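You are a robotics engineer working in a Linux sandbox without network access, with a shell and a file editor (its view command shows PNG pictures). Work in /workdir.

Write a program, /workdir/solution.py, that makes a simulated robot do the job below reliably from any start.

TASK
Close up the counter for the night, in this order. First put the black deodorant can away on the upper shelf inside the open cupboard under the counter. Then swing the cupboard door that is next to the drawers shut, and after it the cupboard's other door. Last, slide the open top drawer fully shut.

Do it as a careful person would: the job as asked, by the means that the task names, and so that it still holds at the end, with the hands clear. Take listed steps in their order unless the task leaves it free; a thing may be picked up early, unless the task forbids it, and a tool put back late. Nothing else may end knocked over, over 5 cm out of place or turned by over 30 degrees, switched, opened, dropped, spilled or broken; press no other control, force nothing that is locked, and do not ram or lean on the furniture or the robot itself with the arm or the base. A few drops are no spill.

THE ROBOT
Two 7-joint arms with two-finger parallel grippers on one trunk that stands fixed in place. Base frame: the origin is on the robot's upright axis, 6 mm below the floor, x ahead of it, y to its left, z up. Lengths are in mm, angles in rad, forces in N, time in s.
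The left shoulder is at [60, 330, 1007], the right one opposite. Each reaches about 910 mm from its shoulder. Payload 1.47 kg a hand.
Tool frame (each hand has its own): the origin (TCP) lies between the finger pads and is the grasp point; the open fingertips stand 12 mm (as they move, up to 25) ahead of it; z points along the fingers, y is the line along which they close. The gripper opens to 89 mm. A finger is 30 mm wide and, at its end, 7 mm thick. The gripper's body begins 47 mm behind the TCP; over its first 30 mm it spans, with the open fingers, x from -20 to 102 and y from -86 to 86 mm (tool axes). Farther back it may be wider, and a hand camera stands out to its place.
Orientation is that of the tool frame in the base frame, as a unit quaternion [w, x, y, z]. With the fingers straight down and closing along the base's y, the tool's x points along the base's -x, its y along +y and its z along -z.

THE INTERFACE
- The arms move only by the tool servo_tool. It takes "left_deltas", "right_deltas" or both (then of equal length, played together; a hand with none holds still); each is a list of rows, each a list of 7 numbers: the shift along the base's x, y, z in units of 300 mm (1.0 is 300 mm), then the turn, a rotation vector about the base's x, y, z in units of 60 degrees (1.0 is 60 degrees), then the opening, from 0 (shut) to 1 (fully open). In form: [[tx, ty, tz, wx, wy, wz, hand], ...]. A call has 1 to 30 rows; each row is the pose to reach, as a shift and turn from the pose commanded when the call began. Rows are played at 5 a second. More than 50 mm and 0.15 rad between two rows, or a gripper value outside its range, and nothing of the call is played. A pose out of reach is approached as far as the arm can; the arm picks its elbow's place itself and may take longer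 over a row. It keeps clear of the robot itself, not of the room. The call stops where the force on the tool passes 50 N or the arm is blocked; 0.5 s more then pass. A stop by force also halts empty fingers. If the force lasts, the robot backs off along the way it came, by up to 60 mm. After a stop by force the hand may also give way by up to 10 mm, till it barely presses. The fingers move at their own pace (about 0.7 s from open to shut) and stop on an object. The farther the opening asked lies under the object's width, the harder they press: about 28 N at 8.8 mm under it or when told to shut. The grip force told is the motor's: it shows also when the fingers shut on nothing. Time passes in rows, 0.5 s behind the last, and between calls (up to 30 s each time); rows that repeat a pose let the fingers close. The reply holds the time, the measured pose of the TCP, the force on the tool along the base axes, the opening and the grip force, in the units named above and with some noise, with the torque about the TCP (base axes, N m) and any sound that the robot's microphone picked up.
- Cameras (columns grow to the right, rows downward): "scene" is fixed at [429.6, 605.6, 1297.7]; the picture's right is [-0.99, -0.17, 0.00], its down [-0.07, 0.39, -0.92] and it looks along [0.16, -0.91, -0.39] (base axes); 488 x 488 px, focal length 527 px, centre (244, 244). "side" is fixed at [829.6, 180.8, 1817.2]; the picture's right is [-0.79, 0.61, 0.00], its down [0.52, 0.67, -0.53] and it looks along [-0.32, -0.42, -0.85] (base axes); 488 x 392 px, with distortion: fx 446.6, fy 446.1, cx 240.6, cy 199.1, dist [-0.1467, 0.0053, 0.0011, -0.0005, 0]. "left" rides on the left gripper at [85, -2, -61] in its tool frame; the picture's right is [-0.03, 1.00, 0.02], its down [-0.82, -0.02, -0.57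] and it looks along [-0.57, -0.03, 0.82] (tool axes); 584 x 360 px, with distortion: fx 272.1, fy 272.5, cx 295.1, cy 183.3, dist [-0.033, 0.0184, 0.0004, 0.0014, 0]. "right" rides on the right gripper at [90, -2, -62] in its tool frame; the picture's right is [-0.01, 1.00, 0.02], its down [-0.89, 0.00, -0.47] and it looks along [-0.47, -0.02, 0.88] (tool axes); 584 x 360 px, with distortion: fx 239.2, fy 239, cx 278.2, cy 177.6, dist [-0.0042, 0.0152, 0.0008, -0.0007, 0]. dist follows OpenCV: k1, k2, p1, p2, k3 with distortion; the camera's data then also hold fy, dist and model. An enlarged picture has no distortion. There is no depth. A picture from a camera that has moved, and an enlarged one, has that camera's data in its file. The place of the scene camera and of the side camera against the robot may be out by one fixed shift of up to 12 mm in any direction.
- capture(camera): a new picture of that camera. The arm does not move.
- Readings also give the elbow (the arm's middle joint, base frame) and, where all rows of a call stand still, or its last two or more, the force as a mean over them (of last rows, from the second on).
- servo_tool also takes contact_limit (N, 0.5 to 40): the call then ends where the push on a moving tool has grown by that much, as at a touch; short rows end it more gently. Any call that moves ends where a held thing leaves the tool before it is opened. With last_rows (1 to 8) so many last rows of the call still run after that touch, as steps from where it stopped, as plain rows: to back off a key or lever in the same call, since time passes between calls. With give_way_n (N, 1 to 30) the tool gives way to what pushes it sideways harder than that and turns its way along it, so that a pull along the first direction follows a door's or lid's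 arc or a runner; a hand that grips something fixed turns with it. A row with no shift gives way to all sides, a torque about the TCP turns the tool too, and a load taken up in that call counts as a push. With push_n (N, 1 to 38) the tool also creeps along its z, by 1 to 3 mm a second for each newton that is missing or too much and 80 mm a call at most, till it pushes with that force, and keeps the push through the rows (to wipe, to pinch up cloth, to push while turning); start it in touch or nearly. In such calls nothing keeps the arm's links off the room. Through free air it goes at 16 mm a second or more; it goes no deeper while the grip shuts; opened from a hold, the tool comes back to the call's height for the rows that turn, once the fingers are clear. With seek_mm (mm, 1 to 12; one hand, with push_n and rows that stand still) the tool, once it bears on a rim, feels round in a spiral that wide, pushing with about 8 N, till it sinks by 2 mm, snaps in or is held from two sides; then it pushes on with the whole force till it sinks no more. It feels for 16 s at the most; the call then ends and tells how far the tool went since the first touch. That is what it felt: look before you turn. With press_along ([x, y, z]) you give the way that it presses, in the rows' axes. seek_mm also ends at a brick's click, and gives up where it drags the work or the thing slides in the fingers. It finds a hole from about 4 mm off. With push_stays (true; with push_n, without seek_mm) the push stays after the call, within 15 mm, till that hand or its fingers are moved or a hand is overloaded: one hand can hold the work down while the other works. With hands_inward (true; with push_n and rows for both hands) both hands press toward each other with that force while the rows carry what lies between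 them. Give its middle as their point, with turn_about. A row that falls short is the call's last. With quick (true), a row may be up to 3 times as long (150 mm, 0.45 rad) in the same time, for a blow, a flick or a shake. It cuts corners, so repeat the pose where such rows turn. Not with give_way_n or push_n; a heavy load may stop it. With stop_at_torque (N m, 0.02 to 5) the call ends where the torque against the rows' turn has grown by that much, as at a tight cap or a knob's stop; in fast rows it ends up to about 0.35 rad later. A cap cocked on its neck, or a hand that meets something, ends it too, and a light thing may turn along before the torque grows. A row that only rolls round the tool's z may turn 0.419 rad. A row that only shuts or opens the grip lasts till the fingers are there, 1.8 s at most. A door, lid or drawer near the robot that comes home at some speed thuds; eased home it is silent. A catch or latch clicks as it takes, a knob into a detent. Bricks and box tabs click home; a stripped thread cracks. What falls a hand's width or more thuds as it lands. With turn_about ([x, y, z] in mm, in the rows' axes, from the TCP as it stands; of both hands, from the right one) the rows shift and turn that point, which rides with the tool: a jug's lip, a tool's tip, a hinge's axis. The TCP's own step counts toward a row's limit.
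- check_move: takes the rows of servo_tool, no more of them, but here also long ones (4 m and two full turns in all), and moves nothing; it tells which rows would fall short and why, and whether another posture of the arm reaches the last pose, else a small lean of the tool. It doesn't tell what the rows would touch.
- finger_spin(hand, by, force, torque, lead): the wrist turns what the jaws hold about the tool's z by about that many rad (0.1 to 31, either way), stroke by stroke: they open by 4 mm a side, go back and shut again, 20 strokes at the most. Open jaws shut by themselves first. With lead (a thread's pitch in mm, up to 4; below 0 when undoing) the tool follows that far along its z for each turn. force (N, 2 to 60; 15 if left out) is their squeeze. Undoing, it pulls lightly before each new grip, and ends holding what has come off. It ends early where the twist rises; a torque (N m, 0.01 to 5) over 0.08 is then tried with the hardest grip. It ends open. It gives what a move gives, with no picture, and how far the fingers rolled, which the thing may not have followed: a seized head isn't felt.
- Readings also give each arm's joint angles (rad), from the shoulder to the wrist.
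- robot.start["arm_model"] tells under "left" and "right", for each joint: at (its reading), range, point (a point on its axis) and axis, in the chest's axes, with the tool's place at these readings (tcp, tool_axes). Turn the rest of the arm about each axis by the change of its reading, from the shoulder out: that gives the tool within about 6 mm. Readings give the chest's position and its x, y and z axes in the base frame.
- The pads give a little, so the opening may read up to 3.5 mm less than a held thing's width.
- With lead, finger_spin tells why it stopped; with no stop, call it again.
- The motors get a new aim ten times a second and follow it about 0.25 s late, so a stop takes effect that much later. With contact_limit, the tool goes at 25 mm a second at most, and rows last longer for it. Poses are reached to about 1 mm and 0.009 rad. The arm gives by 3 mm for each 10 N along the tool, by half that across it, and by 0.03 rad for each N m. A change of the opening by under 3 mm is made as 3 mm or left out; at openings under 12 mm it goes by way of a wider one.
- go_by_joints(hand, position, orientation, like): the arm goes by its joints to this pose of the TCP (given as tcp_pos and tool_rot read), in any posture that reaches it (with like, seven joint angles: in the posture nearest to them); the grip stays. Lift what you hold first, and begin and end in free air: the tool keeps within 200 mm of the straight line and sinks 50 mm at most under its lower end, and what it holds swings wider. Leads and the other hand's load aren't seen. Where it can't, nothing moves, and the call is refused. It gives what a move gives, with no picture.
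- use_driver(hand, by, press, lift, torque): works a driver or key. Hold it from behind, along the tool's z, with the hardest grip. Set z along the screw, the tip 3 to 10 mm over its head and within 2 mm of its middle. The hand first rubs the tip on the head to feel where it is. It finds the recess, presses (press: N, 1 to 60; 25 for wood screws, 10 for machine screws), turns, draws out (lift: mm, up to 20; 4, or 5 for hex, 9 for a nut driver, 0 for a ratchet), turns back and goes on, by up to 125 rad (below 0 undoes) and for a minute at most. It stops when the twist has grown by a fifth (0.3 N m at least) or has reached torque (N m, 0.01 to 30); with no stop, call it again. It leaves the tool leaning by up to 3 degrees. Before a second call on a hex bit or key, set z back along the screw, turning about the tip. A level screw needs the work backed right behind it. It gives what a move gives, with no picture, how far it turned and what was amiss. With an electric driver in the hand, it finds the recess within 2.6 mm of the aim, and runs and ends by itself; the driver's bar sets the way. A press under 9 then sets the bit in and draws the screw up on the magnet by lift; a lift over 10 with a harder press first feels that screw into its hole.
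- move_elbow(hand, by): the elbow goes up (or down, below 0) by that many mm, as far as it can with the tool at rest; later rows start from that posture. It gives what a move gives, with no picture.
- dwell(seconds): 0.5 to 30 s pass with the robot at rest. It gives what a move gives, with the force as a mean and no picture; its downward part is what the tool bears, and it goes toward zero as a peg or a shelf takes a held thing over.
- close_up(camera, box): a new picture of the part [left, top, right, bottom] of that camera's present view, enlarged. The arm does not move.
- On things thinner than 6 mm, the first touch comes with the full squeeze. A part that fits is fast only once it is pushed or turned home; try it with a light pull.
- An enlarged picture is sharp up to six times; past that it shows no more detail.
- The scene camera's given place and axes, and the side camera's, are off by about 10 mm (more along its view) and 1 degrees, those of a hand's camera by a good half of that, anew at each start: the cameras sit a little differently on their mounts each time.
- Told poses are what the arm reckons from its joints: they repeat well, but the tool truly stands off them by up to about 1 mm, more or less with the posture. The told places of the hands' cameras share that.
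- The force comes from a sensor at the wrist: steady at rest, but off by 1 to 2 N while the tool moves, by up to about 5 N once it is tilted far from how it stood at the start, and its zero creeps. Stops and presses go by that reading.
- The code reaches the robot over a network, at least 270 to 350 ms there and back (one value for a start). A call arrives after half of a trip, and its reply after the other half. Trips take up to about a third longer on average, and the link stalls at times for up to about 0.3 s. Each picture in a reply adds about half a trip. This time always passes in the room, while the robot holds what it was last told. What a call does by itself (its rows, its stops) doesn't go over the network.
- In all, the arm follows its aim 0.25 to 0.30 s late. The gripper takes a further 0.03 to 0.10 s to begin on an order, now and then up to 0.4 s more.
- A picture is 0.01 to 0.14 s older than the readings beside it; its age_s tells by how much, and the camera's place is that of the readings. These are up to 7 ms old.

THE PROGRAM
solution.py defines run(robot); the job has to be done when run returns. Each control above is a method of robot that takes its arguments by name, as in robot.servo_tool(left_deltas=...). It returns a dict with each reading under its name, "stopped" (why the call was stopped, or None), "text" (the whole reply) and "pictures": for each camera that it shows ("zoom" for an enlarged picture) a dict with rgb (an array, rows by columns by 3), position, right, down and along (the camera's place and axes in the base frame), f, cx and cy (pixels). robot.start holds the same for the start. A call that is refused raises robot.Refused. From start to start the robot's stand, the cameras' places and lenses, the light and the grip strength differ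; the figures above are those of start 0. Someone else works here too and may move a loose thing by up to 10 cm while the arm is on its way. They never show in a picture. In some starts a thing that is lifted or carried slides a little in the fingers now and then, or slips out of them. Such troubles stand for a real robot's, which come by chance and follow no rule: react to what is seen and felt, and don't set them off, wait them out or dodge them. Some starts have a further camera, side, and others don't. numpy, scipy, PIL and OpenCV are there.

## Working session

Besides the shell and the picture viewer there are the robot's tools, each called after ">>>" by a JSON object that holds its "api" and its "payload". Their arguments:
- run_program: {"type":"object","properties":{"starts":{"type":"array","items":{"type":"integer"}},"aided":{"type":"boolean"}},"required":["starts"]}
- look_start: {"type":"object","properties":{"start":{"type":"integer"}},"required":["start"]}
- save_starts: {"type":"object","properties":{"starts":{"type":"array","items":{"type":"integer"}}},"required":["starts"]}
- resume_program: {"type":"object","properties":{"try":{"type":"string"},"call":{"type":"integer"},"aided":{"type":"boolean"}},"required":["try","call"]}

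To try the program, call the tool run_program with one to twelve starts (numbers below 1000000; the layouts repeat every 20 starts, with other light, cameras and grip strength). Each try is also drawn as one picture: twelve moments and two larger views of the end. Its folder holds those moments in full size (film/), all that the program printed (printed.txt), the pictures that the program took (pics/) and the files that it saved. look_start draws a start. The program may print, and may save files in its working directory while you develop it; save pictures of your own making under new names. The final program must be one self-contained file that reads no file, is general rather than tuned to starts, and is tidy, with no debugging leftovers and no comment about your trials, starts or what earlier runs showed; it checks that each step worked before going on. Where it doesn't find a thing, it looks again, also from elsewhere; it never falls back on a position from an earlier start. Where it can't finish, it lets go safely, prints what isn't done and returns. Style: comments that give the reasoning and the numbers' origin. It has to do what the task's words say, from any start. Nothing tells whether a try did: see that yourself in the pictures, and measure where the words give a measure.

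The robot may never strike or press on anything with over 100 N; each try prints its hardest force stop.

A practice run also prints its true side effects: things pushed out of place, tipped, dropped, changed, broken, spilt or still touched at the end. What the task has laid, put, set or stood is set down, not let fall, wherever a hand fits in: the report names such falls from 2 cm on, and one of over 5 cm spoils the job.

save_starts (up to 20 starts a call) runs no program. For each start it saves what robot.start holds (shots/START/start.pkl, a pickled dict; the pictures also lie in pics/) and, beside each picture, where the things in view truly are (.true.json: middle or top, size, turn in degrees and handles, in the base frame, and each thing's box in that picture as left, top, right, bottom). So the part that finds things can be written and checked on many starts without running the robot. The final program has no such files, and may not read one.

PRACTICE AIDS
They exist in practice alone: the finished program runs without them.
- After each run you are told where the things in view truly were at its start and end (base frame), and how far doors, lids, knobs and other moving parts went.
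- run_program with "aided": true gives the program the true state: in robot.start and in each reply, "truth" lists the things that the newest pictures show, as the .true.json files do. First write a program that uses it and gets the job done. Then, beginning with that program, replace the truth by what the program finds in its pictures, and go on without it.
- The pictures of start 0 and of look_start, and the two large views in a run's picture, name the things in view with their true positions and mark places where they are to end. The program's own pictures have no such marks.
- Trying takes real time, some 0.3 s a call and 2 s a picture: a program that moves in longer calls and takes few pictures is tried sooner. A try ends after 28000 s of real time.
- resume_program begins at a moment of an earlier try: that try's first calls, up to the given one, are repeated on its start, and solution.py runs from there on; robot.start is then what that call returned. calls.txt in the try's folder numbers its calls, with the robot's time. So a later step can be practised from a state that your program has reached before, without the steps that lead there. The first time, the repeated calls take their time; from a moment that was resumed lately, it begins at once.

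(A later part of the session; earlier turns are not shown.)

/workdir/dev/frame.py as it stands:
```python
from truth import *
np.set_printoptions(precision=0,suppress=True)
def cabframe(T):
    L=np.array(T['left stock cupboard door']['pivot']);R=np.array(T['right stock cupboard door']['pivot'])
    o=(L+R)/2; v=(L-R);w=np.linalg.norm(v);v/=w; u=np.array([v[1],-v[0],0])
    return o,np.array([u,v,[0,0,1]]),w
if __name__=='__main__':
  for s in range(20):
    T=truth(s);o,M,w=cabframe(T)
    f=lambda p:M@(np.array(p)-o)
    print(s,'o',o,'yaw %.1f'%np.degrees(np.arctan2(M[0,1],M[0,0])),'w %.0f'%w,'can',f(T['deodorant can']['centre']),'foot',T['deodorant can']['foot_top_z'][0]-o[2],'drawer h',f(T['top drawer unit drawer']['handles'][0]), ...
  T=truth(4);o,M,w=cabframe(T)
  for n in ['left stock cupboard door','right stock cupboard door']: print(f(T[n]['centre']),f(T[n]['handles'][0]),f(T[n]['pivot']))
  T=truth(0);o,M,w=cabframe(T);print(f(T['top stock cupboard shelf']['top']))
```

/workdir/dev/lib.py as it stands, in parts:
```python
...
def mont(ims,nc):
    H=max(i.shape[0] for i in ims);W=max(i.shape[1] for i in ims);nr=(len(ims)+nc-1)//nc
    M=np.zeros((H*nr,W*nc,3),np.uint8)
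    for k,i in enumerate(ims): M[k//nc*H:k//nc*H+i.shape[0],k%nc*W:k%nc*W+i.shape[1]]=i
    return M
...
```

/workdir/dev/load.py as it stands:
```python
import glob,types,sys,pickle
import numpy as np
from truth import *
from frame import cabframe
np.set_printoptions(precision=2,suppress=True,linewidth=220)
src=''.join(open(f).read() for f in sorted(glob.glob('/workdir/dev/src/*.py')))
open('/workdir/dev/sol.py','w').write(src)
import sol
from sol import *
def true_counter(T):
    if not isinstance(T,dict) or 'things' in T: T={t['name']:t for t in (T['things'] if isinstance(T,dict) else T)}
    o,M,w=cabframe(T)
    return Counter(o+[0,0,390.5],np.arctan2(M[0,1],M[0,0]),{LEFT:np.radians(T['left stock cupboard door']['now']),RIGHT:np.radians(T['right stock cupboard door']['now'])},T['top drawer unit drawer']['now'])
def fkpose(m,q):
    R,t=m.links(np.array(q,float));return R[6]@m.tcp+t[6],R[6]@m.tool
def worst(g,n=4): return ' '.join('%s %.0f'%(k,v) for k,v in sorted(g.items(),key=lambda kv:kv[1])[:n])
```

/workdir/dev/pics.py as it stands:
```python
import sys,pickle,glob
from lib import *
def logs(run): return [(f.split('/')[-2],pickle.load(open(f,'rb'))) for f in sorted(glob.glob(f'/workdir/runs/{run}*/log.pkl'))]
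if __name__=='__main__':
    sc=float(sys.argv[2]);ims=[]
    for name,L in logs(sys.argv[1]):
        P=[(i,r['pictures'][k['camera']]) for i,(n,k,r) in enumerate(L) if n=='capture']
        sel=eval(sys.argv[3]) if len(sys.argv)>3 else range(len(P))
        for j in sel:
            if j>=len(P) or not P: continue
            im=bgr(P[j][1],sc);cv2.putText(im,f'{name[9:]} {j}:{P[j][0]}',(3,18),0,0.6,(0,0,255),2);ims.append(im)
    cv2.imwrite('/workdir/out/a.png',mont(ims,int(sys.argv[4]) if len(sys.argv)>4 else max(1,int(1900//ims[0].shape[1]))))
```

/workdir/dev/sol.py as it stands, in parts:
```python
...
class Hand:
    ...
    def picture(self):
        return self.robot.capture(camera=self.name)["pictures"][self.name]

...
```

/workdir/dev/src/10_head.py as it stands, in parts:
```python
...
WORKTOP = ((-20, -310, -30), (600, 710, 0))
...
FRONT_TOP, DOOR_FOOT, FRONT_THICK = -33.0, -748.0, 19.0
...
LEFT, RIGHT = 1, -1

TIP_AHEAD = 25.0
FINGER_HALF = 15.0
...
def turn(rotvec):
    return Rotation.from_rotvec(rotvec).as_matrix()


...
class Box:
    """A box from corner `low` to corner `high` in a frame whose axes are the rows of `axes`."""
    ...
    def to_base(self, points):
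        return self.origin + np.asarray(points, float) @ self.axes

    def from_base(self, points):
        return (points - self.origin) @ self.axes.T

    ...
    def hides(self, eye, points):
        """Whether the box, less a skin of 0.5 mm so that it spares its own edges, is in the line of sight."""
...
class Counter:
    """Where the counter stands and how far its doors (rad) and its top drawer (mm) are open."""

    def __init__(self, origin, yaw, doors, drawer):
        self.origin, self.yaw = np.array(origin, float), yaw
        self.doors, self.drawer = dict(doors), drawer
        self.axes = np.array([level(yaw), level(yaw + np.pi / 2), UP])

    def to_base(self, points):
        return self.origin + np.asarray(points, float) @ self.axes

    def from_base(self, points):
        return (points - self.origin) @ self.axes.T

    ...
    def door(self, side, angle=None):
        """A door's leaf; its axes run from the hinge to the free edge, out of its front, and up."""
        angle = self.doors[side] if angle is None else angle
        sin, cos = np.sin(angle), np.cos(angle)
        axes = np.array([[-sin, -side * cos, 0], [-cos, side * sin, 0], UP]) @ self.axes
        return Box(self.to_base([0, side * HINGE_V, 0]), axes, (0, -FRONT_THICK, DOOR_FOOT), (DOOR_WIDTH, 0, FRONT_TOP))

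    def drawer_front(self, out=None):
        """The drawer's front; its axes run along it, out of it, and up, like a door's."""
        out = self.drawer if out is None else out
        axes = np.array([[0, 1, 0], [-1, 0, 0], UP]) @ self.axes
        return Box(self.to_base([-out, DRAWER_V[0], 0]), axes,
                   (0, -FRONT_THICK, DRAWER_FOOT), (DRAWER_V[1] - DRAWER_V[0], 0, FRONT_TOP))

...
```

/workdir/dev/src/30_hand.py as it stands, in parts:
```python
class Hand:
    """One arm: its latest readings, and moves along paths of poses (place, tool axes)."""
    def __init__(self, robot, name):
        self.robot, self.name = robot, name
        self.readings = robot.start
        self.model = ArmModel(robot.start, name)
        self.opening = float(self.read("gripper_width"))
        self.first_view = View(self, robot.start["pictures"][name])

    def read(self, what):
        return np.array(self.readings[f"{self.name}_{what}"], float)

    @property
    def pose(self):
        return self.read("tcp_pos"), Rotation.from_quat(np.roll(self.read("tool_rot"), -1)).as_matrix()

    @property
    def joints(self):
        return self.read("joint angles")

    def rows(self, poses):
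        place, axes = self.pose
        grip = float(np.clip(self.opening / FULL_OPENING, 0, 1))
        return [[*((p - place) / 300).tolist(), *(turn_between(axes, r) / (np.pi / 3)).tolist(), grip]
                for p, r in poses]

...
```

View /workdir/out/a.png

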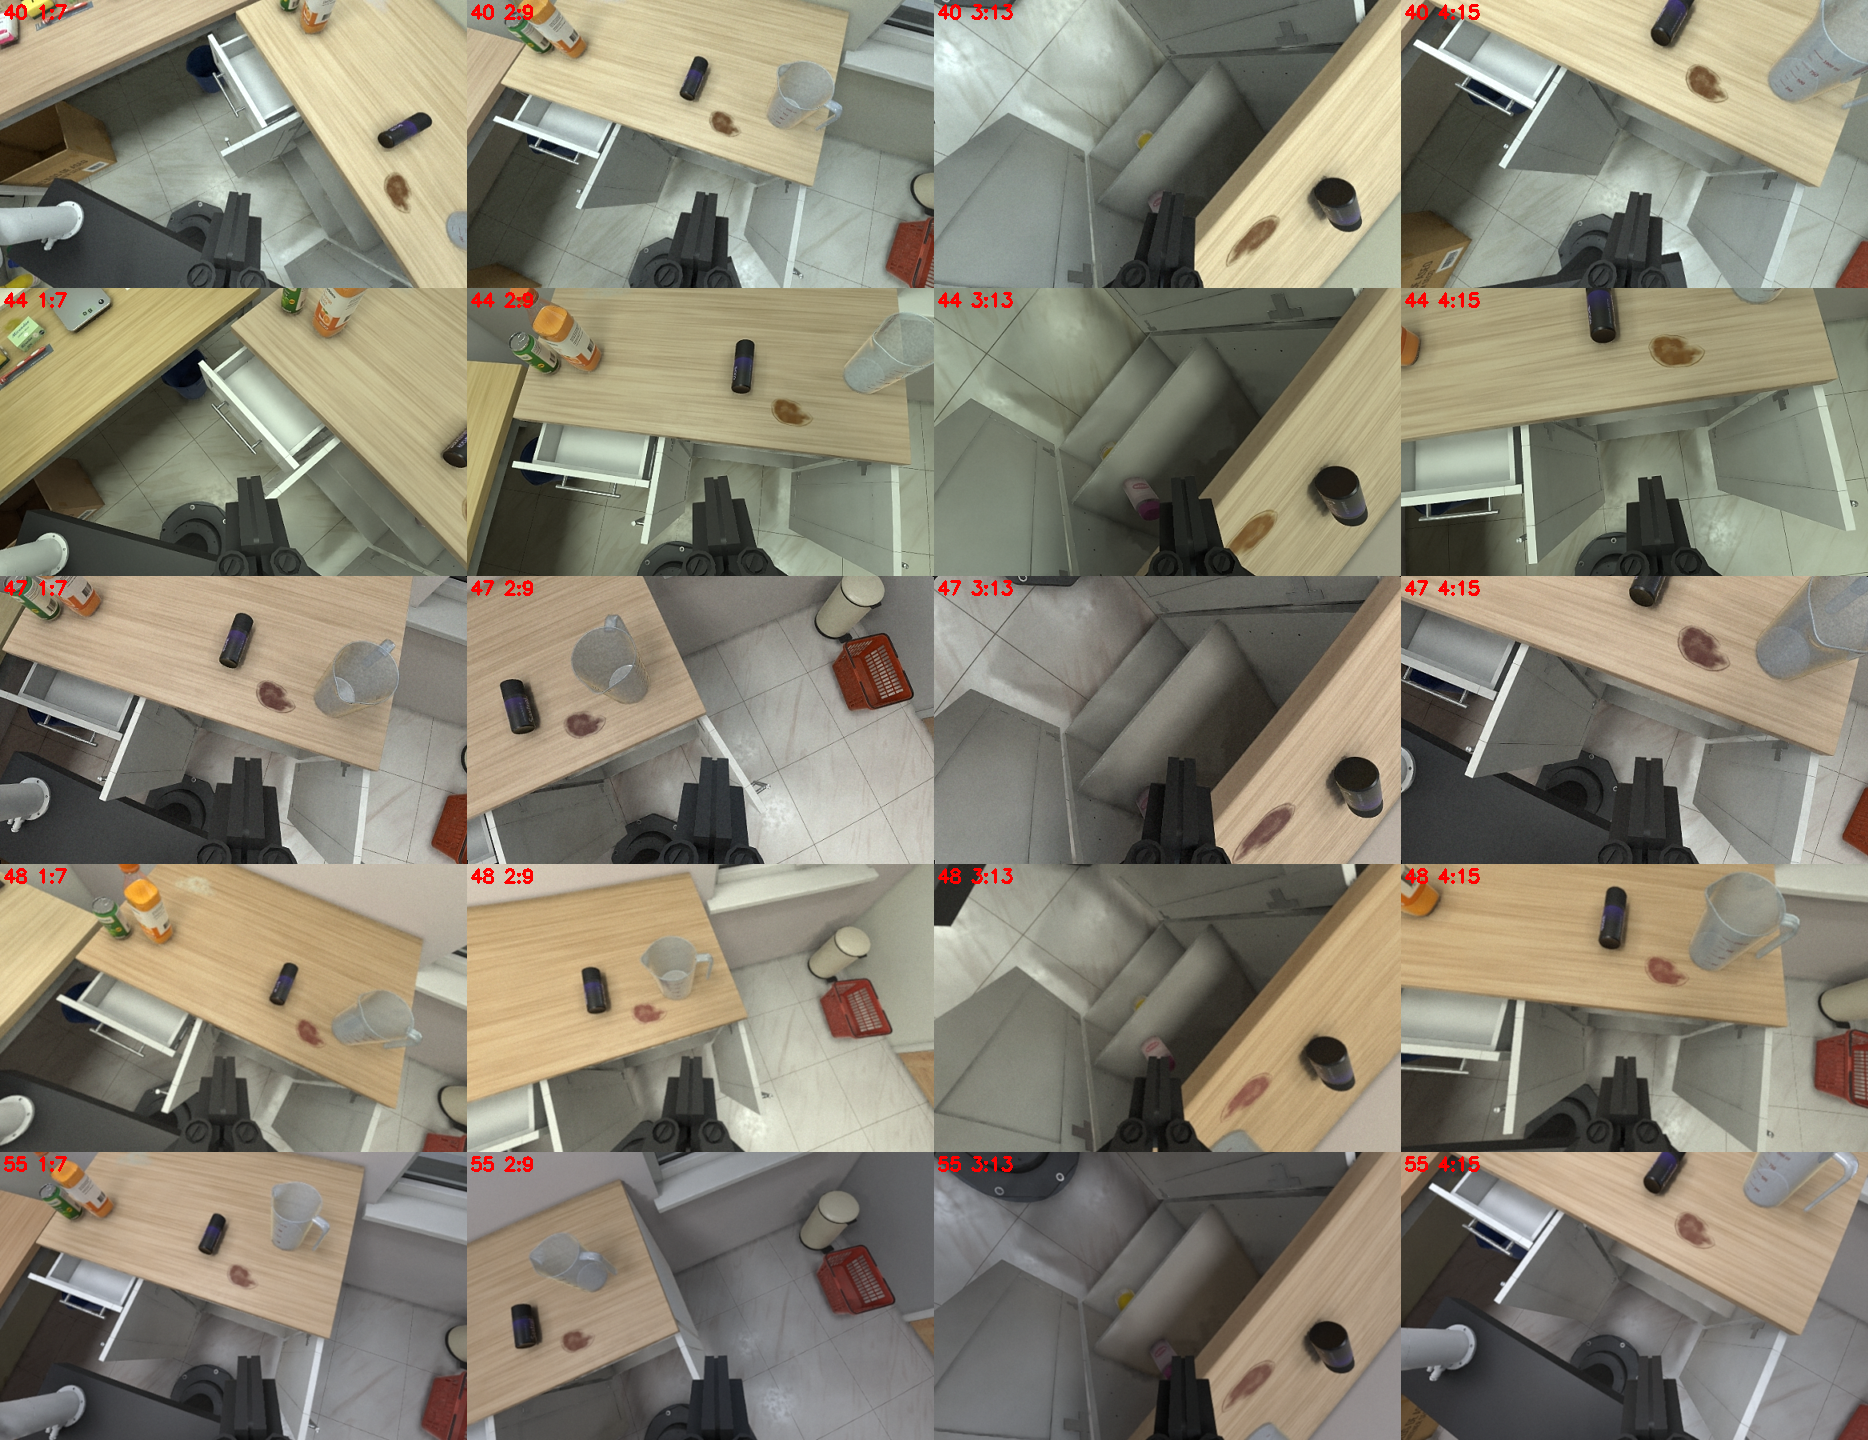

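```bash
cd /workdir/dev && ls ../runs/007_start40 && cat > t10.py <<'E'
from pics import *
ims=[]
for name,L in logs('007'):
    P=[r['pictures'][k['camera']] for n,k,r in L if n=='capture']
    if len(P)<6: continue
    for j in (2,3,4,5):
        rgb=cv2.GaussianBlur(P[j]['rgb'].astype(np.float32),(0,0),0.8)+8
        w=np.log(rgb[...,0]/rgb[...,2]);lum=rgb.mean(2)
        g=np.percentile(w[lum>60],[5,15,30,50,70,90]);print(name,j,g.round(2),np.percentile(lum,[5,50,95]).round(), 'finger',np.median(w[300:,270:300]).round(2))
        if j==2: g0=g[1]
        d=(rgb[...,0]-rgb[...,2]*np.exp(g0))
        ims.append(cv2.resize(cv2.applyColorMap(np.clip(d*2.5+40,0,255).astype(np.uint8),cv2.COLORMAP_TURBO),None,fx=.6,fy=.6))
cv2.imwrite('/workdir/out/a.png',mont(ims,4))
E
python3 t10.py
```

```text
calls.txt
film
film.png
log.pkl
pics
printed.txt
solution.py
007_start40 2 [-0.05 -0.03  0.    0.05  0.24  0.27] [ 61. 161. 212.] finger -0.05
007_start40 3 [-0.04 -0.03 -0.01  0.02  0.09  0.26] [ 53. 148. 222.] finger -0.04
007_start40 4 [-0.05 -0.03 -0.    0.03  0.22  0.26] [ 60. 160. 221.] finger -0.04
007_start40 5 [0.17 0.21 0.23 0.25 0.26 0.28] [ 55. 182. 207.] finger 0.23
007_start44 2 [0.02 0.04 0.09 0.21 0.29 0.32] [ 50. 149. 180.] finger 0.03
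007_start44 3 [0.04 0.06 0.08 0.1  0.16 0.3 ] [ 43. 124. 174.] finger 0.07
007_start44 4 [0.03 0.04 0.07 0.11 0.28 0.3 ] [ 48. 148. 182.] finger 0.03
007_start44 5 [0.23 0.26 0.27 0.28 0.3  0.31] [ 50. 163. 182.] finger 0.26
007_start47 2 [0.01 0.04 0.05 0.08 0.24 0.29] [ 56. 153. 211.] finger -0.07
007_start47 3 [0.02 0.04 0.06 0.08 0.13 0.29] [ 44. 119. 189.] finger 0.03
007_start47 4 [-0.02 -0.    0.03  0.07  0.25  0.28] [ 49. 137. 192.] finger 0.02
007_start47 5 [0.21 0.24 0.26 0.27 0.28 0.3 ] [ 45. 161. 178.] finger 0.26
007_start48 2 [0.06 0.08 0.1  0.12 0.39 0.44] [ 75. 172. 216.] finger 0.04
007_start48 3 [0.07 0.08 0.1  0.12 0.17 0.44] [ 47. 130. 183.] finger 0.09
007_start48 4 [0.05 0.07 0.1  0.13 0.41 0.45] [ 55. 148. 194.] finger 0.06
007_start48 5 [0.04 0.33 0.39 0.41 0.43 0.45] [ 63. 180. 205.] finger 0.4
007_start55 2 [-0.04 -0.02 -0.01  0.02  0.06  0.29] [ 59. 129. 161.] finger -0.13
007_start55 3 [-0.05 -0.02  0.01  0.05  0.17  0.29] [ 52. 107. 162.] finger 0.02
007_start55 4 [-0.06 -0.05 -0.02  0.03  0.25  0.3 ] [ 54. 132. 193.] finger -0.03
007_start55 5 [-0.07  0.22  0.26  0.27  0.29  0.31] [ 53. 164. 185.] finger 0.25
```

View /workdir/out/a.png

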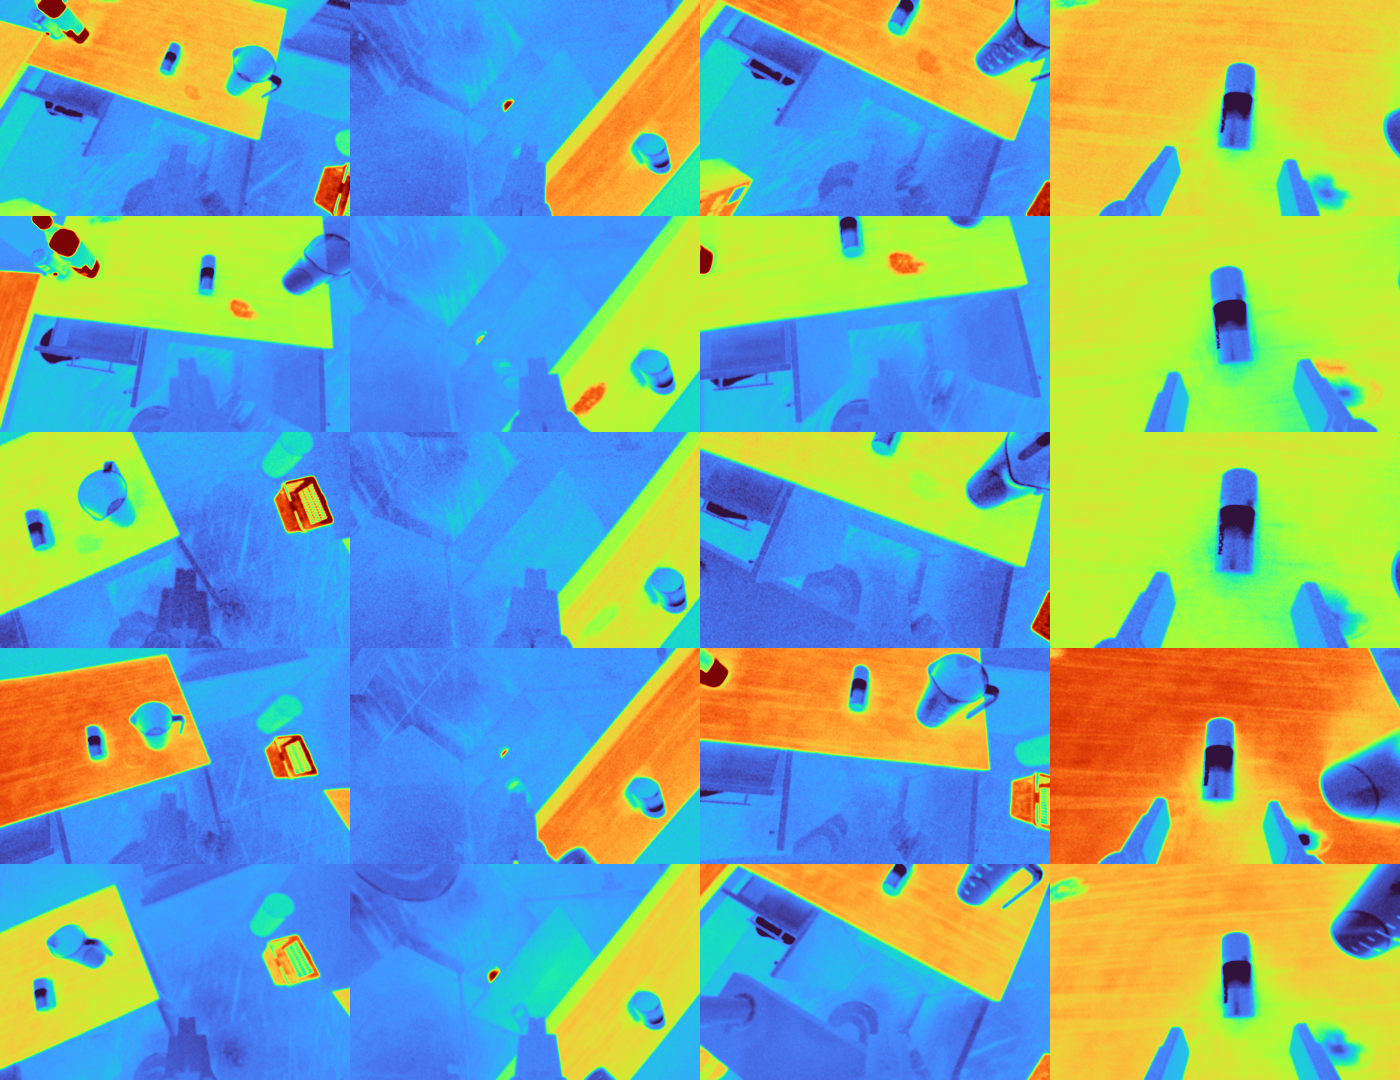

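```bash
cd /workdir/dev && cat > src/25_view.py <<'E'


class View:
    """A hand camera's picture, and where in it the points of the base frame lie."""

    def __init__(self, hand, picture):
        self.hand = hand
        self.tcp, self.tool = hand.pose
        self.mount_place = self.tool.T @ (picture["position"] - self.tcp)
        self.mount_axes = self.tool.T @ np.column_stack([picture[key] for key in ("right", "down", "along")])
        self.focal = np.array([picture["f"], picture.get("fy", picture["f"])], float)
        self.centre = np.array([picture["cx"], picture["cy"]], float) - 0.5
        self.dist = np.array(picture.get("dist", np.zeros(5)), float)
        rgb = cv2.GaussianBlur(np.asarray(picture["rgb"], np.float32), (0, 0), 0.7) + 8
        self.light = np.log(rgb.mean(axis=2))
        self.warmth = np.log(rgb[..., 0] / rgb[..., 2])
        self.green = np.log(rgb[..., 1]) - self.light
        half = hand.width / 2
        self.fingers = [Box(self.tcp, self.tool.T * [[1], [side], [1]], (-23, half - 8, -90), (23, half + 36, 32))
                        for side in (1, -1)]

    def camera(self, mount_error=None):
        """The camera's place and axes, given the shift and turn by which it sits off its told place."""
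        error = self.hand.mount_error if mount_error is None else mount_error
        return self.tcp + self.tool @ (self.mount_place + error[:3]), self.tool @ turn(error[3:]) @ self.mount_axes

    def project(self, points, mount_error=None):
        """Columns and rows of points, by OpenCV's lens model; what is behind the camera lands far outside."""
        eye, axes = self.camera(mount_error)
        local = (points - eye) @ axes
        x, y = np.moveaxis(np.clip(local[..., :2] / np.maximum(local[..., 2:], 1e-3), -2, 2), -1, 0)
        k1, k2, p1, p2, k3 = self.dist
        r2 = x * x + y * y
        gain = 1 + r2 * (k1 + r2 * (k2 + r2 * k3))
        bent = [x * gain + 2 * p1 * x * y + p2 * (r2 + 2 * x * x), y * gain + p1 * (r2 + 2 * y * y) + 2 * p2 * x * y]
        return np.stack(bent, axis=-1) * self.focal + self.centre

    def shows(self, points, boxes=()):
        """Whether points are in the picture, with neither a finger nor one of the boxes before them."""
        pixels, eye = self.project(points), self.camera()[0]
        shown = np.all((pixels > 2) & (pixels < np.array(self.light.shape[::-1]) - 3), axis=-1)
        for box in (*self.fingers, *boxes):
            shown &= ~box.hides(eye, points)
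        return shown

    def sample(self, image, points, boxes=()):
        """An image's values where the points show; NaN where they don't."""
        return np.where(self.shows(points, boxes), at_pixels(image, self.project(points)), np.nan)


def at_pixels(image, pixels):
    return ndimage.map_coordinates(image, [pixels[..., 1], pixels[..., 0]], order=1, mode="nearest")


def grid(*ranges):
    """All points whose coordinates come from the given lists, coordinates last."""
    return np.stack(np.meshgrid(*ranges, indexing="ij"), axis=-1).astype(float)


def mean_of_seen(values, axis):
    """The mean of the values that are not NaN; NaN where there are none."""
    count = np.isfinite(values).sum(axis)
    return np.where(count > 0, np.nansum(values, axis) / np.maximum(count, 1), np.nan)
E
cat > src/40_counter.py <<'E'


def search_worktop(views, shoulder):
    """The counter's rough stand: where the worktop's front edge and right end best part wood from grey."""
    cell = 10
    us, vs = np.arange(200, 1500, cell), np.arange(-900, 1300, cell)
    (front, end, _), (back, far_end, _) = WORKTOP
    best, found = -np.inf, None
    for yaw in np.radians(np.arange(-70, 50, 2.5)):
        frame = Counter((*shoulder[:2], USUAL_HEIGHT), yaw)
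        points = frame.to_base(grid(us, vs, [0])[:, :, 0])
        warmth = mean_of_seen([view.sample(view.warmth, points) for view in views], 0)
        runs = []
        for axis, length in ((0, far_end - end), (1, back - front)):
            step = np.nan_to_num(np.roll(warmth, -2, axis) - np.roll(warmth, 2, axis)).clip(-WOOD_STEP, WOOD_STEP)
            step = ndimage.uniform_filter1d(step / WOOD_STEP, 3, axis)
            count = length // cell
            runs.append(length * ndimage.uniform_filter1d(step, count, 1 - axis, mode="constant", origin=-(count // 2)))
        score = (runs[0].clip(0) * runs[1].clip(0, 400))[:60, :110]
        i, j = np.unravel_index(np.argmax(score), score.shape)
        if score[i, j] > best:
            best, found = score[i, j], Counter(frame.to_base([us[i] - front, vs[j] - end, 0]), yaw)
    return found


def top_strip_contrast(views, counter, fronts, span):
    """For each guess at a door or drawer front: how much brighter its narrow top is than both sides."""
    across = np.array([-18, -5, 5, 18]) - FRONT_THICK / 2
    points = np.array([front.to_base(grid(across, np.linspace(*span, 24), [FRONT_TOP])[:, :, 0]) for front in fronts])
    contrasts = []
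    for view in views:
        light = view.sample(view.light, points, [counter.box(*WORKTOP)])
        contrasts.append(np.minimum(light[:, 1] - light[:, 0], light[:, 2] - light[:, 3]).clip(-0.15, 0.15) / 0.15)
    return np.nan_to_num(mean_of_seen(contrasts, 0)).mean(axis=1)


def search_door(views, counter, side):
    """A door's angle by its top, or None if that shows nowhere before the worktop."""
    angles = np.radians(np.arange(10, 135, 0.5))
    score = top_strip_contrast(views, counter, [counter.door(side, angle) for angle in angles], (130, 285))
    score = ndimage.gaussian_filter1d(score, 1)
    DBG.append(('door', round(score.max(), 2), round(np.where(abs(angles - angles[np.argmax(score)]) > 0.1, score, -1).max(), 2)))
    return angles[np.argmax(score)] if score.max() > STRIP_FOUND else None


def search_drawer(views, counter):
    """How far the drawer is out by its front's top, or None if that shows nowhere before the worktop."""
    outs = np.arange(40, 450, 2.0)
    score = top_strip_contrast(views, counter, [counter.drawer_front(out) for out in outs], (30, 370))
    score = ndimage.gaussian_filter1d(score, 1)
    DBG.append(('drawer', round(score.max(), 2), round(np.where(abs(outs - outs[np.argmax(score)]) > 25, score, -1).max(), 2)))
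    return outs[np.argmax(score)] if score.max() > STRIP_FOUND else None


def outline(counter, eye):
    """Points on the counter's sharpest edges, the edges' directions, and which are the worktop's.

    Every edge runs counterclockwise, seen from above, round the wood or round a front's white top.
    """
    (front, end, under), (back, far_end, top) = WORKTOP
    front_z, end_z = (under if eye[0] < front else top), (under if eye[1] < end else top)
    edges = [(counter, (front, far_end - 30, front_z), (front, end + 10, front_z), 40),
             (counter, (front + 10, end, end_z), (back - 20, end, end_z), 25),
             (counter, (back, end + 20, top), (back, far_end - 30, top), 15)]
    for box in (counter.door(LEFT), counter.door(RIGHT), counter.drawer_front()):
        sides = (-FRONT_THICK, 0) if np.linalg.det(box.axes) > 0 else (0, -FRONT_THICK)
        width = box.high[0]
        edges += [(box, (50, sides[0], FRONT_TOP), (width - 10, sides[0], FRONT_TOP), 12),
                  (box, (width - 10, sides[1], FRONT_TOP), (50, sides[1], FRONT_TOP), 12)]
    points, ways, wooden = [], [], []
    for frame, first, last, count in edges:
        first, last = frame.to_base([first, last])
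        points.append(np.linspace(first, last, count))
        ways.append(np.tile((last - first) / np.linalg.norm(last - first), (count, 1)))
        wooden += [frame is counter] * count
    return np.vstack(points), np.vstack(ways), np.array(wooden)


def match_edges(view, counter, reach):
    """Seeks each outline point's edge within `reach` pixels. Gives which were found, where, and the normals."""
    points, ways, wooden = outline(counter, counter.from_base(view.camera()[0]))
    pixels = view.project(points)
    along = view.project(points + ways) - pixels
    along /= np.linalg.norm(along, axis=1, keepdims=True) + 1e-9
    outward = along[:, ::-1] * [-1, 1]
    offsets = np.arange(-reach - 1, reach + 1.01, 0.25)
    patch = (pixels[:, None, None] + outward[:, None, None] * offsets[:, None, None]
             + along[:, None, None] * np.arange(-3, 4, 1.5)[:, None])
    profile = np.where(wooden[:, None], at_pixels(view.warmth, patch).mean(2), at_pixels(view.light, patch).mean(2))
    fall = profile[:, :-8] - profile[:, 8:]
    shown = view.shows(points, [counter.box(*WORKTOP)])
    found = shown & (fall.max(axis=1) > 0.04)
    places = pixels + outward * offsets[4:-4][fall.argmax(axis=1), None]
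    return shown, found, places[found], outward[found]


def fit_counter(views, counter, height=None):
    """Fits the counter and the camera's mounting error to the edges in all views.

    `height` is the worktop's, if it has been touched. Gives the counter and the share of edge points that agree.
    """
    hand = views[0].hand

    def unpack(x):
        return Counter(x[:3], x[3], {LEFT: x[4], RIGHT: x[5]}, x[6]), x[7:]

    def misses(x, eyes, matches):
        guess, mount_error = unpack(x)
        return np.concatenate([
            ((view.project(outline(guess, eye)[0][found], mount_error) - places) * normals).sum(axis=1)
            for view, eye, (_, found, places, normals) in zip(views, eyes, matches)])

    def residuals(x, eyes, matches, weights):
        return np.concatenate([weights * misses(x, eyes, matches), (x - expected) / leeway])

    x = np.array([*counter.origin, counter.yaw, *counter.doors.values(), counter.drawer, *hand.mount_error])
    expected = np.concatenate([x[:7], np.zeros(6)])
    leeway = np.array([100, 100, 100, 1, 1, 1, 100, 3, 3, 3, 0.007, 0.007, 0.007])
    if height is not None:
        expected[2], leeway[2] = height, 0.5
    for reach in (8, 5, 3, 2):
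        eyes = [counter.from_base(view.camera()[0]) for view in views]
        matches = [match_edges(view, counter, reach) for view in views]
        for _ in range(2):
            weights = 0.4 / np.sqrt(1 + (misses(x, eyes, matches) / (reach / 3)) ** 2)
            x = least_squares(residuals, x, x_scale=leeway, args=(eyes, matches, weights), max_nfev=2).x
        counter, hand.mount_error = unpack(x)
    agreeing = np.sum(np.abs(misses(x, eyes, matches)) < 1.2)
    return counter, agreeing / max(1, sum(shown.sum() for shown, *_ in matches))
E
python3 - <<'E'
import re
p='/workdir/dev/src/10_head.py';s=open(p).read()
s=s.replace("def __init__(self, origin, yaw, doors, drawer):","def __init__(self, origin, yaw, doors=None, drawer=0.0):").replace("self.doors, self.drawer = dict(doors), drawer","self.doors, self.drawer = doors or {LEFT: 0.0, RIGHT: 0.0}, drawer")
s=s.replace("TIP_AHEAD = 25.0","USUAL_HEIGHT = 906.0\nWOOD_STEP = 0.15\nSTRIP_FOUND = 0.35\nDBG = []\nTIP_AHEAD = 25.0")
open(p,'w').write(s)
p='/workdir/dev/src/30_hand.py';s=open(p).read()
s=s.replace('''        self.opening = float(self.read("gripper_width"))
''','''        self.opening = self.width
        self.mount_error = np.zeros(6)
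''').replace('''    @property
    def joints(self):''','''    @property
    def width(self):
        return float(self.read("gripper_width"))

    @property
    def joints(self):''')
open(p,'w').write(s)
E
cat > replay.py <<'E'
from load import *
import pickle,glob,types,cv2,time
import lib
def things(r):
    t = r['truth']; return {x['name']: x for x in (t['things'] if isinstance(t, dict) else t)}
def runs(prefix):
    for f in sorted(glob.glob(f'/workdir/runs/{prefix}*/log.pkl')):
        L=pickle.load(open(f,'rb'))
        hand=Hand(types.SimpleNamespace(start=L[0][2]),'right');V=[];T={}
        for i,(n,k,r) in enumerate(L):
            if 'truth' in r: T.update(things(r))
            if 'right_tcp_pos' in r: hand.readings=r
            if n=='capture' and k['camera']=='right':
                v=View(hand,r['pictures']['right']);v.rgb=r['pictures']['right']['rgb'];v.T=dict(T);v.call=i;V.append(v)
        yield f.split('/')[-2],hand,V,L
def draw(v,pts,sc=2,col=(0,0,255),im=None):
    if im is None: im=cv2.resize(np.ascontiguousarray(v.rgb[...,::-1]).astype(np.uint8),None,fx=sc,fy=sc,interpolation=cv2.INTER_CUBIC)
    for p in v.project(np.reshape(pts,(-1,3))): cv2.circle(im,tuple((((p+.5)*sc-.5)*16).astype(int).tolist()),20,col,-1,cv2.LINE_AA,4)
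    return im
def cerr(c,t): return np.r_[t.axes@(c.origin-t.origin),np.degrees([c.yaw-t.yaw,c.doors[1]-t.doors[1],c.doors[-1]-t.doors[-1]]),c.drawer-t.drawer].round(1)
E
cat > t11.py <<'E'
from replay import *
ims=[]
for name,hand,V,L in runs('007'):
    if len(V)<5: continue
    t=true_counter(V[3].T);t0=time.time()
    c=search_worktop(V[:2],hand.model.shoulder);print(name,cerr(c,t)[:4],round(time.time()-t0,1))
    c,q=fit_counter(V[:2],c);print('  ',cerr(c,t)[:4],round(q,2))
    c,q=fit_counter(V[:4],c);print('  ',cerr(c,t)[:4],round(q,2))
    sol.DBG.clear()
    for s in (LEFT,RIGHT): c.doors[s]=search_door(V[:4],c,s) or 0
    c.drawer=search_drawer(V[:4],c) or 0
    print('  ',cerr(c,t),sol.DBG);t0=time.time()
    c,q=fit_counter(V[:4],c);print('  ',cerr(c,t),round(q,2),hand.mount_error*[1,1,1,57,57,57],round(time.time()-t0,1))
    if name[-2:] in('40','48'): ims+=[draw(v,outline(c,c.from_base(v.camera()[0]))[0],1.5) for v in V[1:4:2]]
cv2.imwrite('/workdir/out/a.png',lib.mont(ims,2))
E
python3 t11.py
```

```text
007_start40 [-17.7   7.    0.5   1.4] 1.0
   [-8.2  5.8 -9.1 -0.3] 0.93
   [-10.5   7.8   0.4  -0.1] 0.92
   [ -10.5    7.8    0.4   -0.1  -90.   -93.5 -150. ] [('door', np.float64(0.0), np.float64(0.0)), ('door', np.float64(-0.03), np.float64(-0.04)), ('drawer', np.float64(-0.33), np.float64(-0.34))]
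   [ -10.9    8.1    0.8   -0.1  -90.   -93.5 -150. ] 0.93 [ 0.88 -0.56  0.33  0.05  0.07  0.04] 0.3
007_start44 [-21.9  30.2  11.5   1.2] 1.0
   [-7.4 19.9  0.3  1. ] 0.89
   [-6.7 16.4 -8.8  0.8] 0.91
   [  -6.7   16.4   -8.8    0.8  -90.   -90.  -163.8] [('door', np.float64(0.0), np.float64(0.0)), ('door', np.float64(0.02), np.float64(0.0)), ('drawer', np.float64(0.0), np.float64(0.0))]
   [  -6.7   16.4   -8.9    0.8  -90.   -90.  -163.8] 0.91 [ 2.14 -2.31 -0.09  0.05 -0.14  0.19] 0.4
007_start47 [-14.3   8.9   3.5  -0.4] 1.0
   [-9.7  5.3  3.5 -0. ] 0.95
   [-8.7  5.9  5.  -0.1] 0.92
   [  -8.7    5.9    5.    -0.1  -90.   -97.5 -150. ] [('door', np.float64(0.0), np.float64(0.0)), ('door', np.float64(-0.03), np.float64(-0.04)), ('drawer', np.float64(0.04), np.float64(0.01))]
   [  -8.8    5.8    5.    -0.1  -90.   -97.5 -150. ] 0.92 [ 0.55 -0.18  0.05 -0.09  0.1  -0.2 ] 0.3
007_start48 [-9.1 -0.1  3.5  1.4] 1.0
   [ -1.   -2.  -20.4  -0.2] 0.96
   [  0.7   1.1 -16.6   0. ] 0.9
   [   0.7    1.1  -16.6    0.   -82.2  -82.7 -161.9] [('door', np.float64(0.0), np.float64(0.0)), ('door', np.float64(-0.05), np.float64(-0.06)), ('drawer', np.float64(0.0), np.float64(0.0))]
   [   0.7    1.1  -16.5    0.   -82.2  -82.7 -161.9] 0.9 [ 1.35 -2.79 -0.27  0.42  0.33  0.24] 0.3
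007_start55 [-19.8  -6.9  12.5   1.4] 1.1
   [-4.9 13.1 -3.1  0.7] 0.98
   [-5.7 10.1 -7.3  0.6] 0.96
   [  -5.7   10.1   -7.3    0.6  -90.   -92.3 -150. ] [('door', np.float64(0.0), np.float64(0.0)), ('door', np.float64(0.01), np.float64(-0.02)), ('drawer', np.float64(0.15), np.float64(0.13))]
   [  -5.6   10.1   -7.4    0.6  -90.   -92.3 -150. ] 0.96 [ 0.71  1.01  1.9  -0.02  0.    0.1 ] 0.3
```

View /workdir/out/a.png

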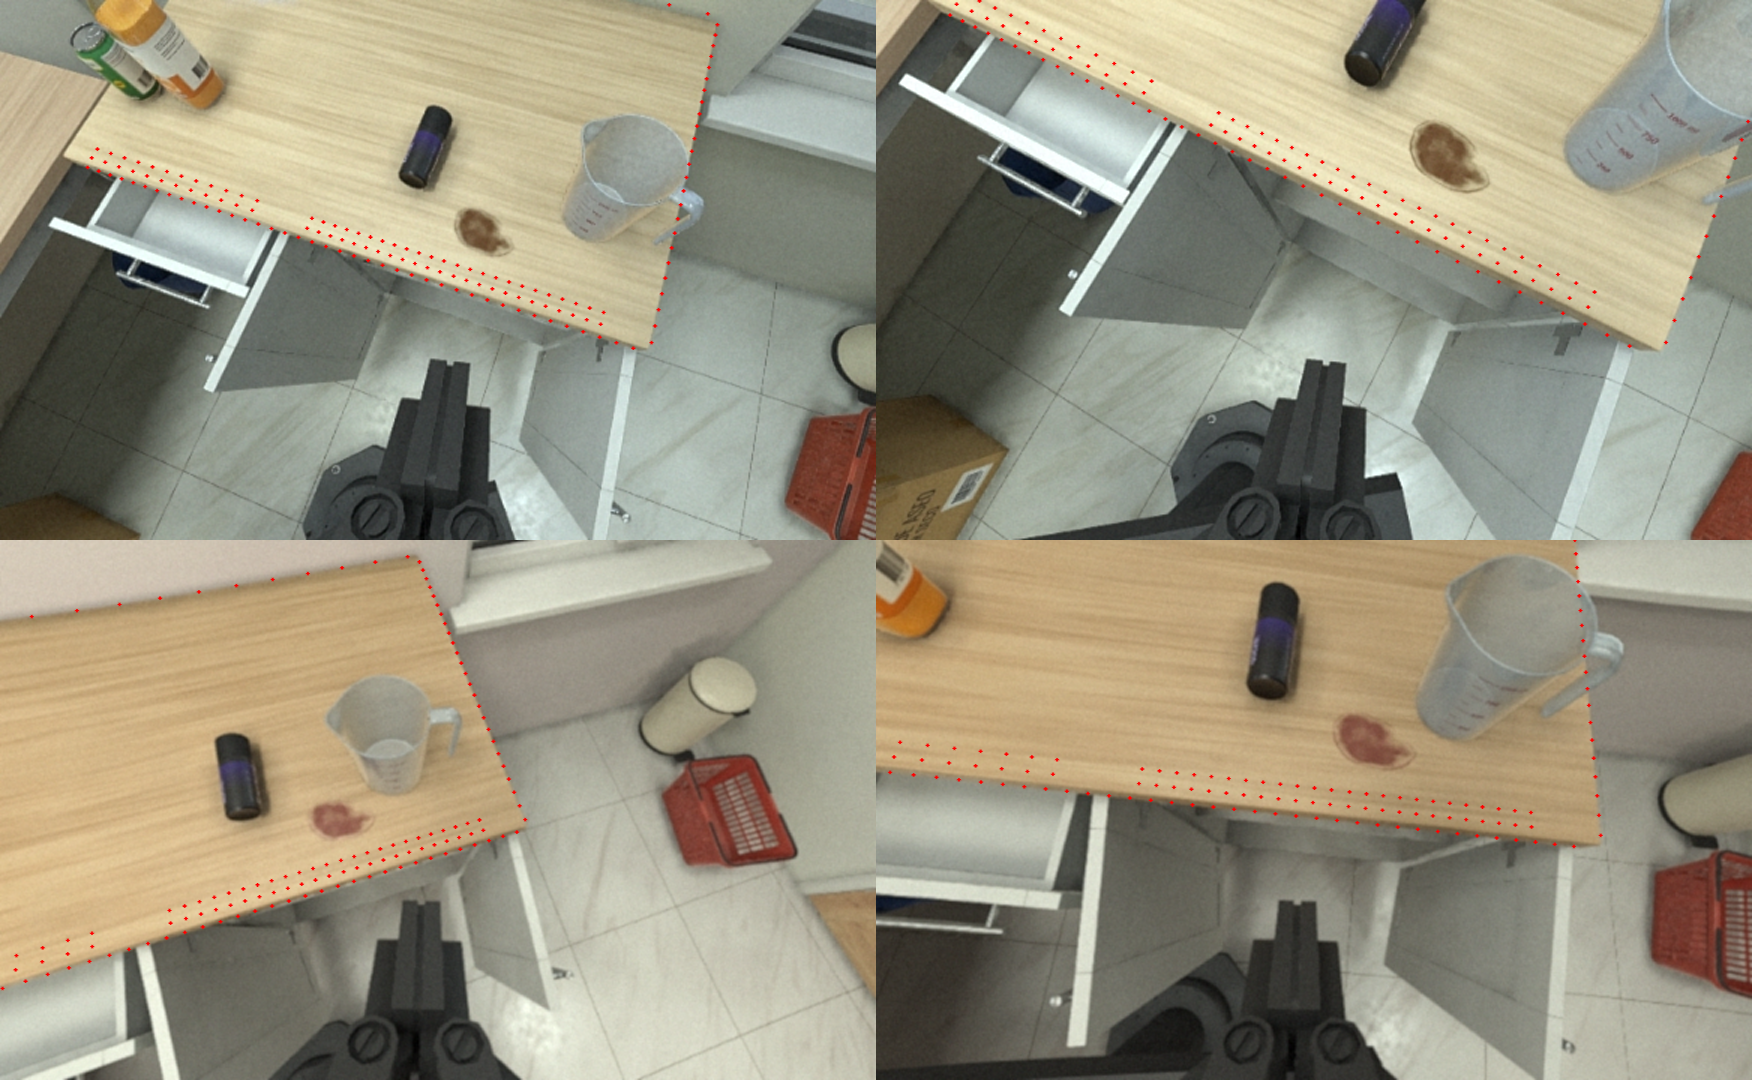

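```bash
cd /workdir/dev && python3 - <<'E'
p='/workdir/dev/src/40_counter.py';s=open(p).read()
s=s.replace("grid(across, np.linspace(*span, 24), [FRONT_TOP])[:, :, 0]","grid(np.linspace(*span, 24), across, [FRONT_TOP])[:, :, 0]")
s=s.replace("np.minimum(light[:, 1] - light[:, 0], light[:, 2] - light[:, 3])","np.minimum(light[..., 1] - light[..., 0], light[..., 2] - light[..., 3])")
s=s.replace("x = least_squares(residuals, x, x_scale=leeway, args=(eyes, matches, weights), max_nfev=2).x","x = least_squares(residuals, x, method='lm', x_scale=leeway, ftol=1e-3, args=(eyes, matches, weights)).x")
open(p,'w').write(s)
E
cat >> t11.py <<'E'
E
sed -i 's/^    if name\[-2:\] in/    c,q=fit_counter(V[:4],c,t.origin[2]);print("  z",cerr(c,t),round(q,2),hand.mount_error*[1,1,1,57,57,57])\n&/' t11.py; python3 t11.py | sed 's/np.float64//g'
```

```text
007_start40 [-17.7   7.    0.5   1.4] 1.0
   [-8.2  5.8 -9.  -0.3] 0.93
   [-10.5   7.8   0.4  -0.1] 0.92
   [-10.5   7.8   0.4  -0.1  -2.  -93.5  -8. ] [('door', (0.81), (-0.03)), ('door', (0.3), (0.03)), ('drawer', (0.99), (0.04))]
   [ -6.3   6.1  -4.4  -0.   -0.4 -93.5  -6.7] 0.95 [ 1.37 -0.4   1.3   0.16  0.38  0.  ] 0.4
  z [ -7.8   4.6  -0.1  -0.1  -0.7 -93.5  -7.2] 0.93 [ 2.02  0.12 -1.86  0.03  0.39  0.08]
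007_start44 [-21.9  30.2  11.5   1.2] 0.9
   [-7.4 20.   0.4  1. ] 0.89
   [-6.8 16.5 -8.8  0.8] 0.91
   [-6.8 16.5 -8.8  0.8 -2.5  2.5 -7.8] [('door', (0.73), (0.01)), ('door', (0.9), (0.0)), ('drawer', (0.99), (0.0))]
   [ -2.5  10.  -14.5   0.8  -0.    2.   -6.2] 0.85 [ 3.64 -3.13  0.68 -0.01 -0.    0.18] 0.4
  z [-10.8   6.9  -0.2   0.6  -1.5  -0.2  -9.2] 0.81 [ 3.03 -1.36 -4.52 -0.2  -0.2   0.32]
007_start47 [-14.3   8.9   3.5  -0.4] 0.9
   [-9.7  5.3  3.5 -0. ] 0.95
   [-8.7  5.8  5.  -0.1] 0.92
   [-8.7  5.8  5.  -0.1 -1.5  3.  -8. ] [('door', (0.96), (0.02)), ('door', (0.48), (0.06)), ('drawer', (0.95), (0.22))]
   [-6.4  3.7  2.8 -0.1 -0.2  3.  -6.5] 0.88 [ 0.58  0.03  0.72 -0.15  0.28 -0.17] 0.4
  z [-5.6  4.   0.1 -0.1  0.   3.2 -6.3] 0.87 [ 0.09 -0.63  2.91 -0.14  0.24 -0.22]
007_start48 [-9.1 -0.1  3.5  1.4] 1.0
   [ -1.1  -2.  -20.4  -0.2] 0.96
   [  0.7   1.1 -16.6   0. ] 0.9
   [  0.7   1.1 -16.6   0.    0.8   1.3  -3.9] [('door', (0.99), (0.1)), ('door', (0.57), (-0.06)), ('drawer', (1.0), (0.11))]
   [ -0.7   2.4 -14.7   0.1   0.4   2.3  -5.6] 0.88 [ 0.98 -2.74 -1.18  0.46  0.32  0.26] 0.4
  z [-5.3 -1.3 -0.3 -0.3 -1.2  1.3 -8. ] 0.78 [  3.09  -0.95 -10.25  -0.05   0.46   0.46]
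007_start55 [-19.8  -6.9  12.5   1.4] 1.1
   [-4.8 13.  -3.1  0.7] 0.98
   [-5.6 10.1 -7.4  0.6] 0.96
   [ -5.6  10.1  -7.4   0.6  -0.5 -92.3  -6. ] [('door', (0.93), (-0.03)), ('door', (0.21), (0.0)), ('drawer', (1.0), (0.28))]
   [ -6.7  10.9  -6.    0.5  -0.2 -92.3  -5.8] 0.91 [ 0.38  1.48  1.45  0.03 -0.01  0.16] 0.4
  z [ -9.4  10.4  -0.1   0.5  -0.9 -92.3  -6.6] 0.87 [ 0.38  1.97 -2.89  0.03  0.05  0.2 ]
```

```bash
cd /workdir/dev && python3 - <<'E'
from replay import *
for name,hand,V,L in runs('007'):
    if len(V)<5: continue
    T=V[3].T;t=true_counter(T)
    for side,n in ((1,'left'),(-1,'right')):
        d=T[n+' stock cupboard door'];print(name,n,{k:v for k,v in d.items() if k in('size','now','yaw')},t.door(side).from_base(np.array(d['centre'])),t.door(side).from_base(np.array(d['handles'][0])))
    d=T['top drawer unit drawer'];print({k:v for k,v in d.items() if k in('size','now','yaw')},t.drawer_front().from_base(np.array(d['centre'])),t.drawer_front().from_base(np.array(d['handles'][0])))
    if name[-2:]=='44':
        for n in T:
            if 'cupboard' in n or 'top' in n or 'counter' in n or 'unit' in n: print('   ',n,{k:(t.from_base(np.array(v)) if k in('centre','top') else v) for k,v in T[n].items() if k in('centre','top','size')})
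        break
E
```

```text
007_start40 left {'now': 90.0} [ 149.59   -9.01 -388.5 ] [ 261.25   37.15 -152.5 ]
007_start40 right {'now': 93.5} [ 149.22   -8.37 -388.5 ] [ 261.08   37.89 -152.5 ]
{'now': 150.0} [ 197.41 -208.03 -118.5 ] [ 197.66   38.73 -102.5 ]
007_start44 left {'now': 90.0} [ 148.98   -9.36 -388.5 ] [ 261.16   37.84 -152.5 ]
007_start44 right {'now': 90.0} [ 147.75   -8.58 -388.5 ] [ 260.3    38.08 -152.5 ]
{'now': 163.8} [ 197.49 -208.1  -118.5 ] [ 197.54   38.03 -102.5 ]
    top stock cupboard shelf {'top': array([ 297.36,    0.  , -379.5 ]), 'size': [554.0, 524.0]}
    left stock cupboard door {'centre': array([-148.98,  288.14, -388.5 ])}
    right stock cupboard door {'centre': array([-147.75, -288.92, -388.5 ])}
    top drawer unit drawer {'centre': array([  44.3 ,  499.49, -118.5 ])}
```

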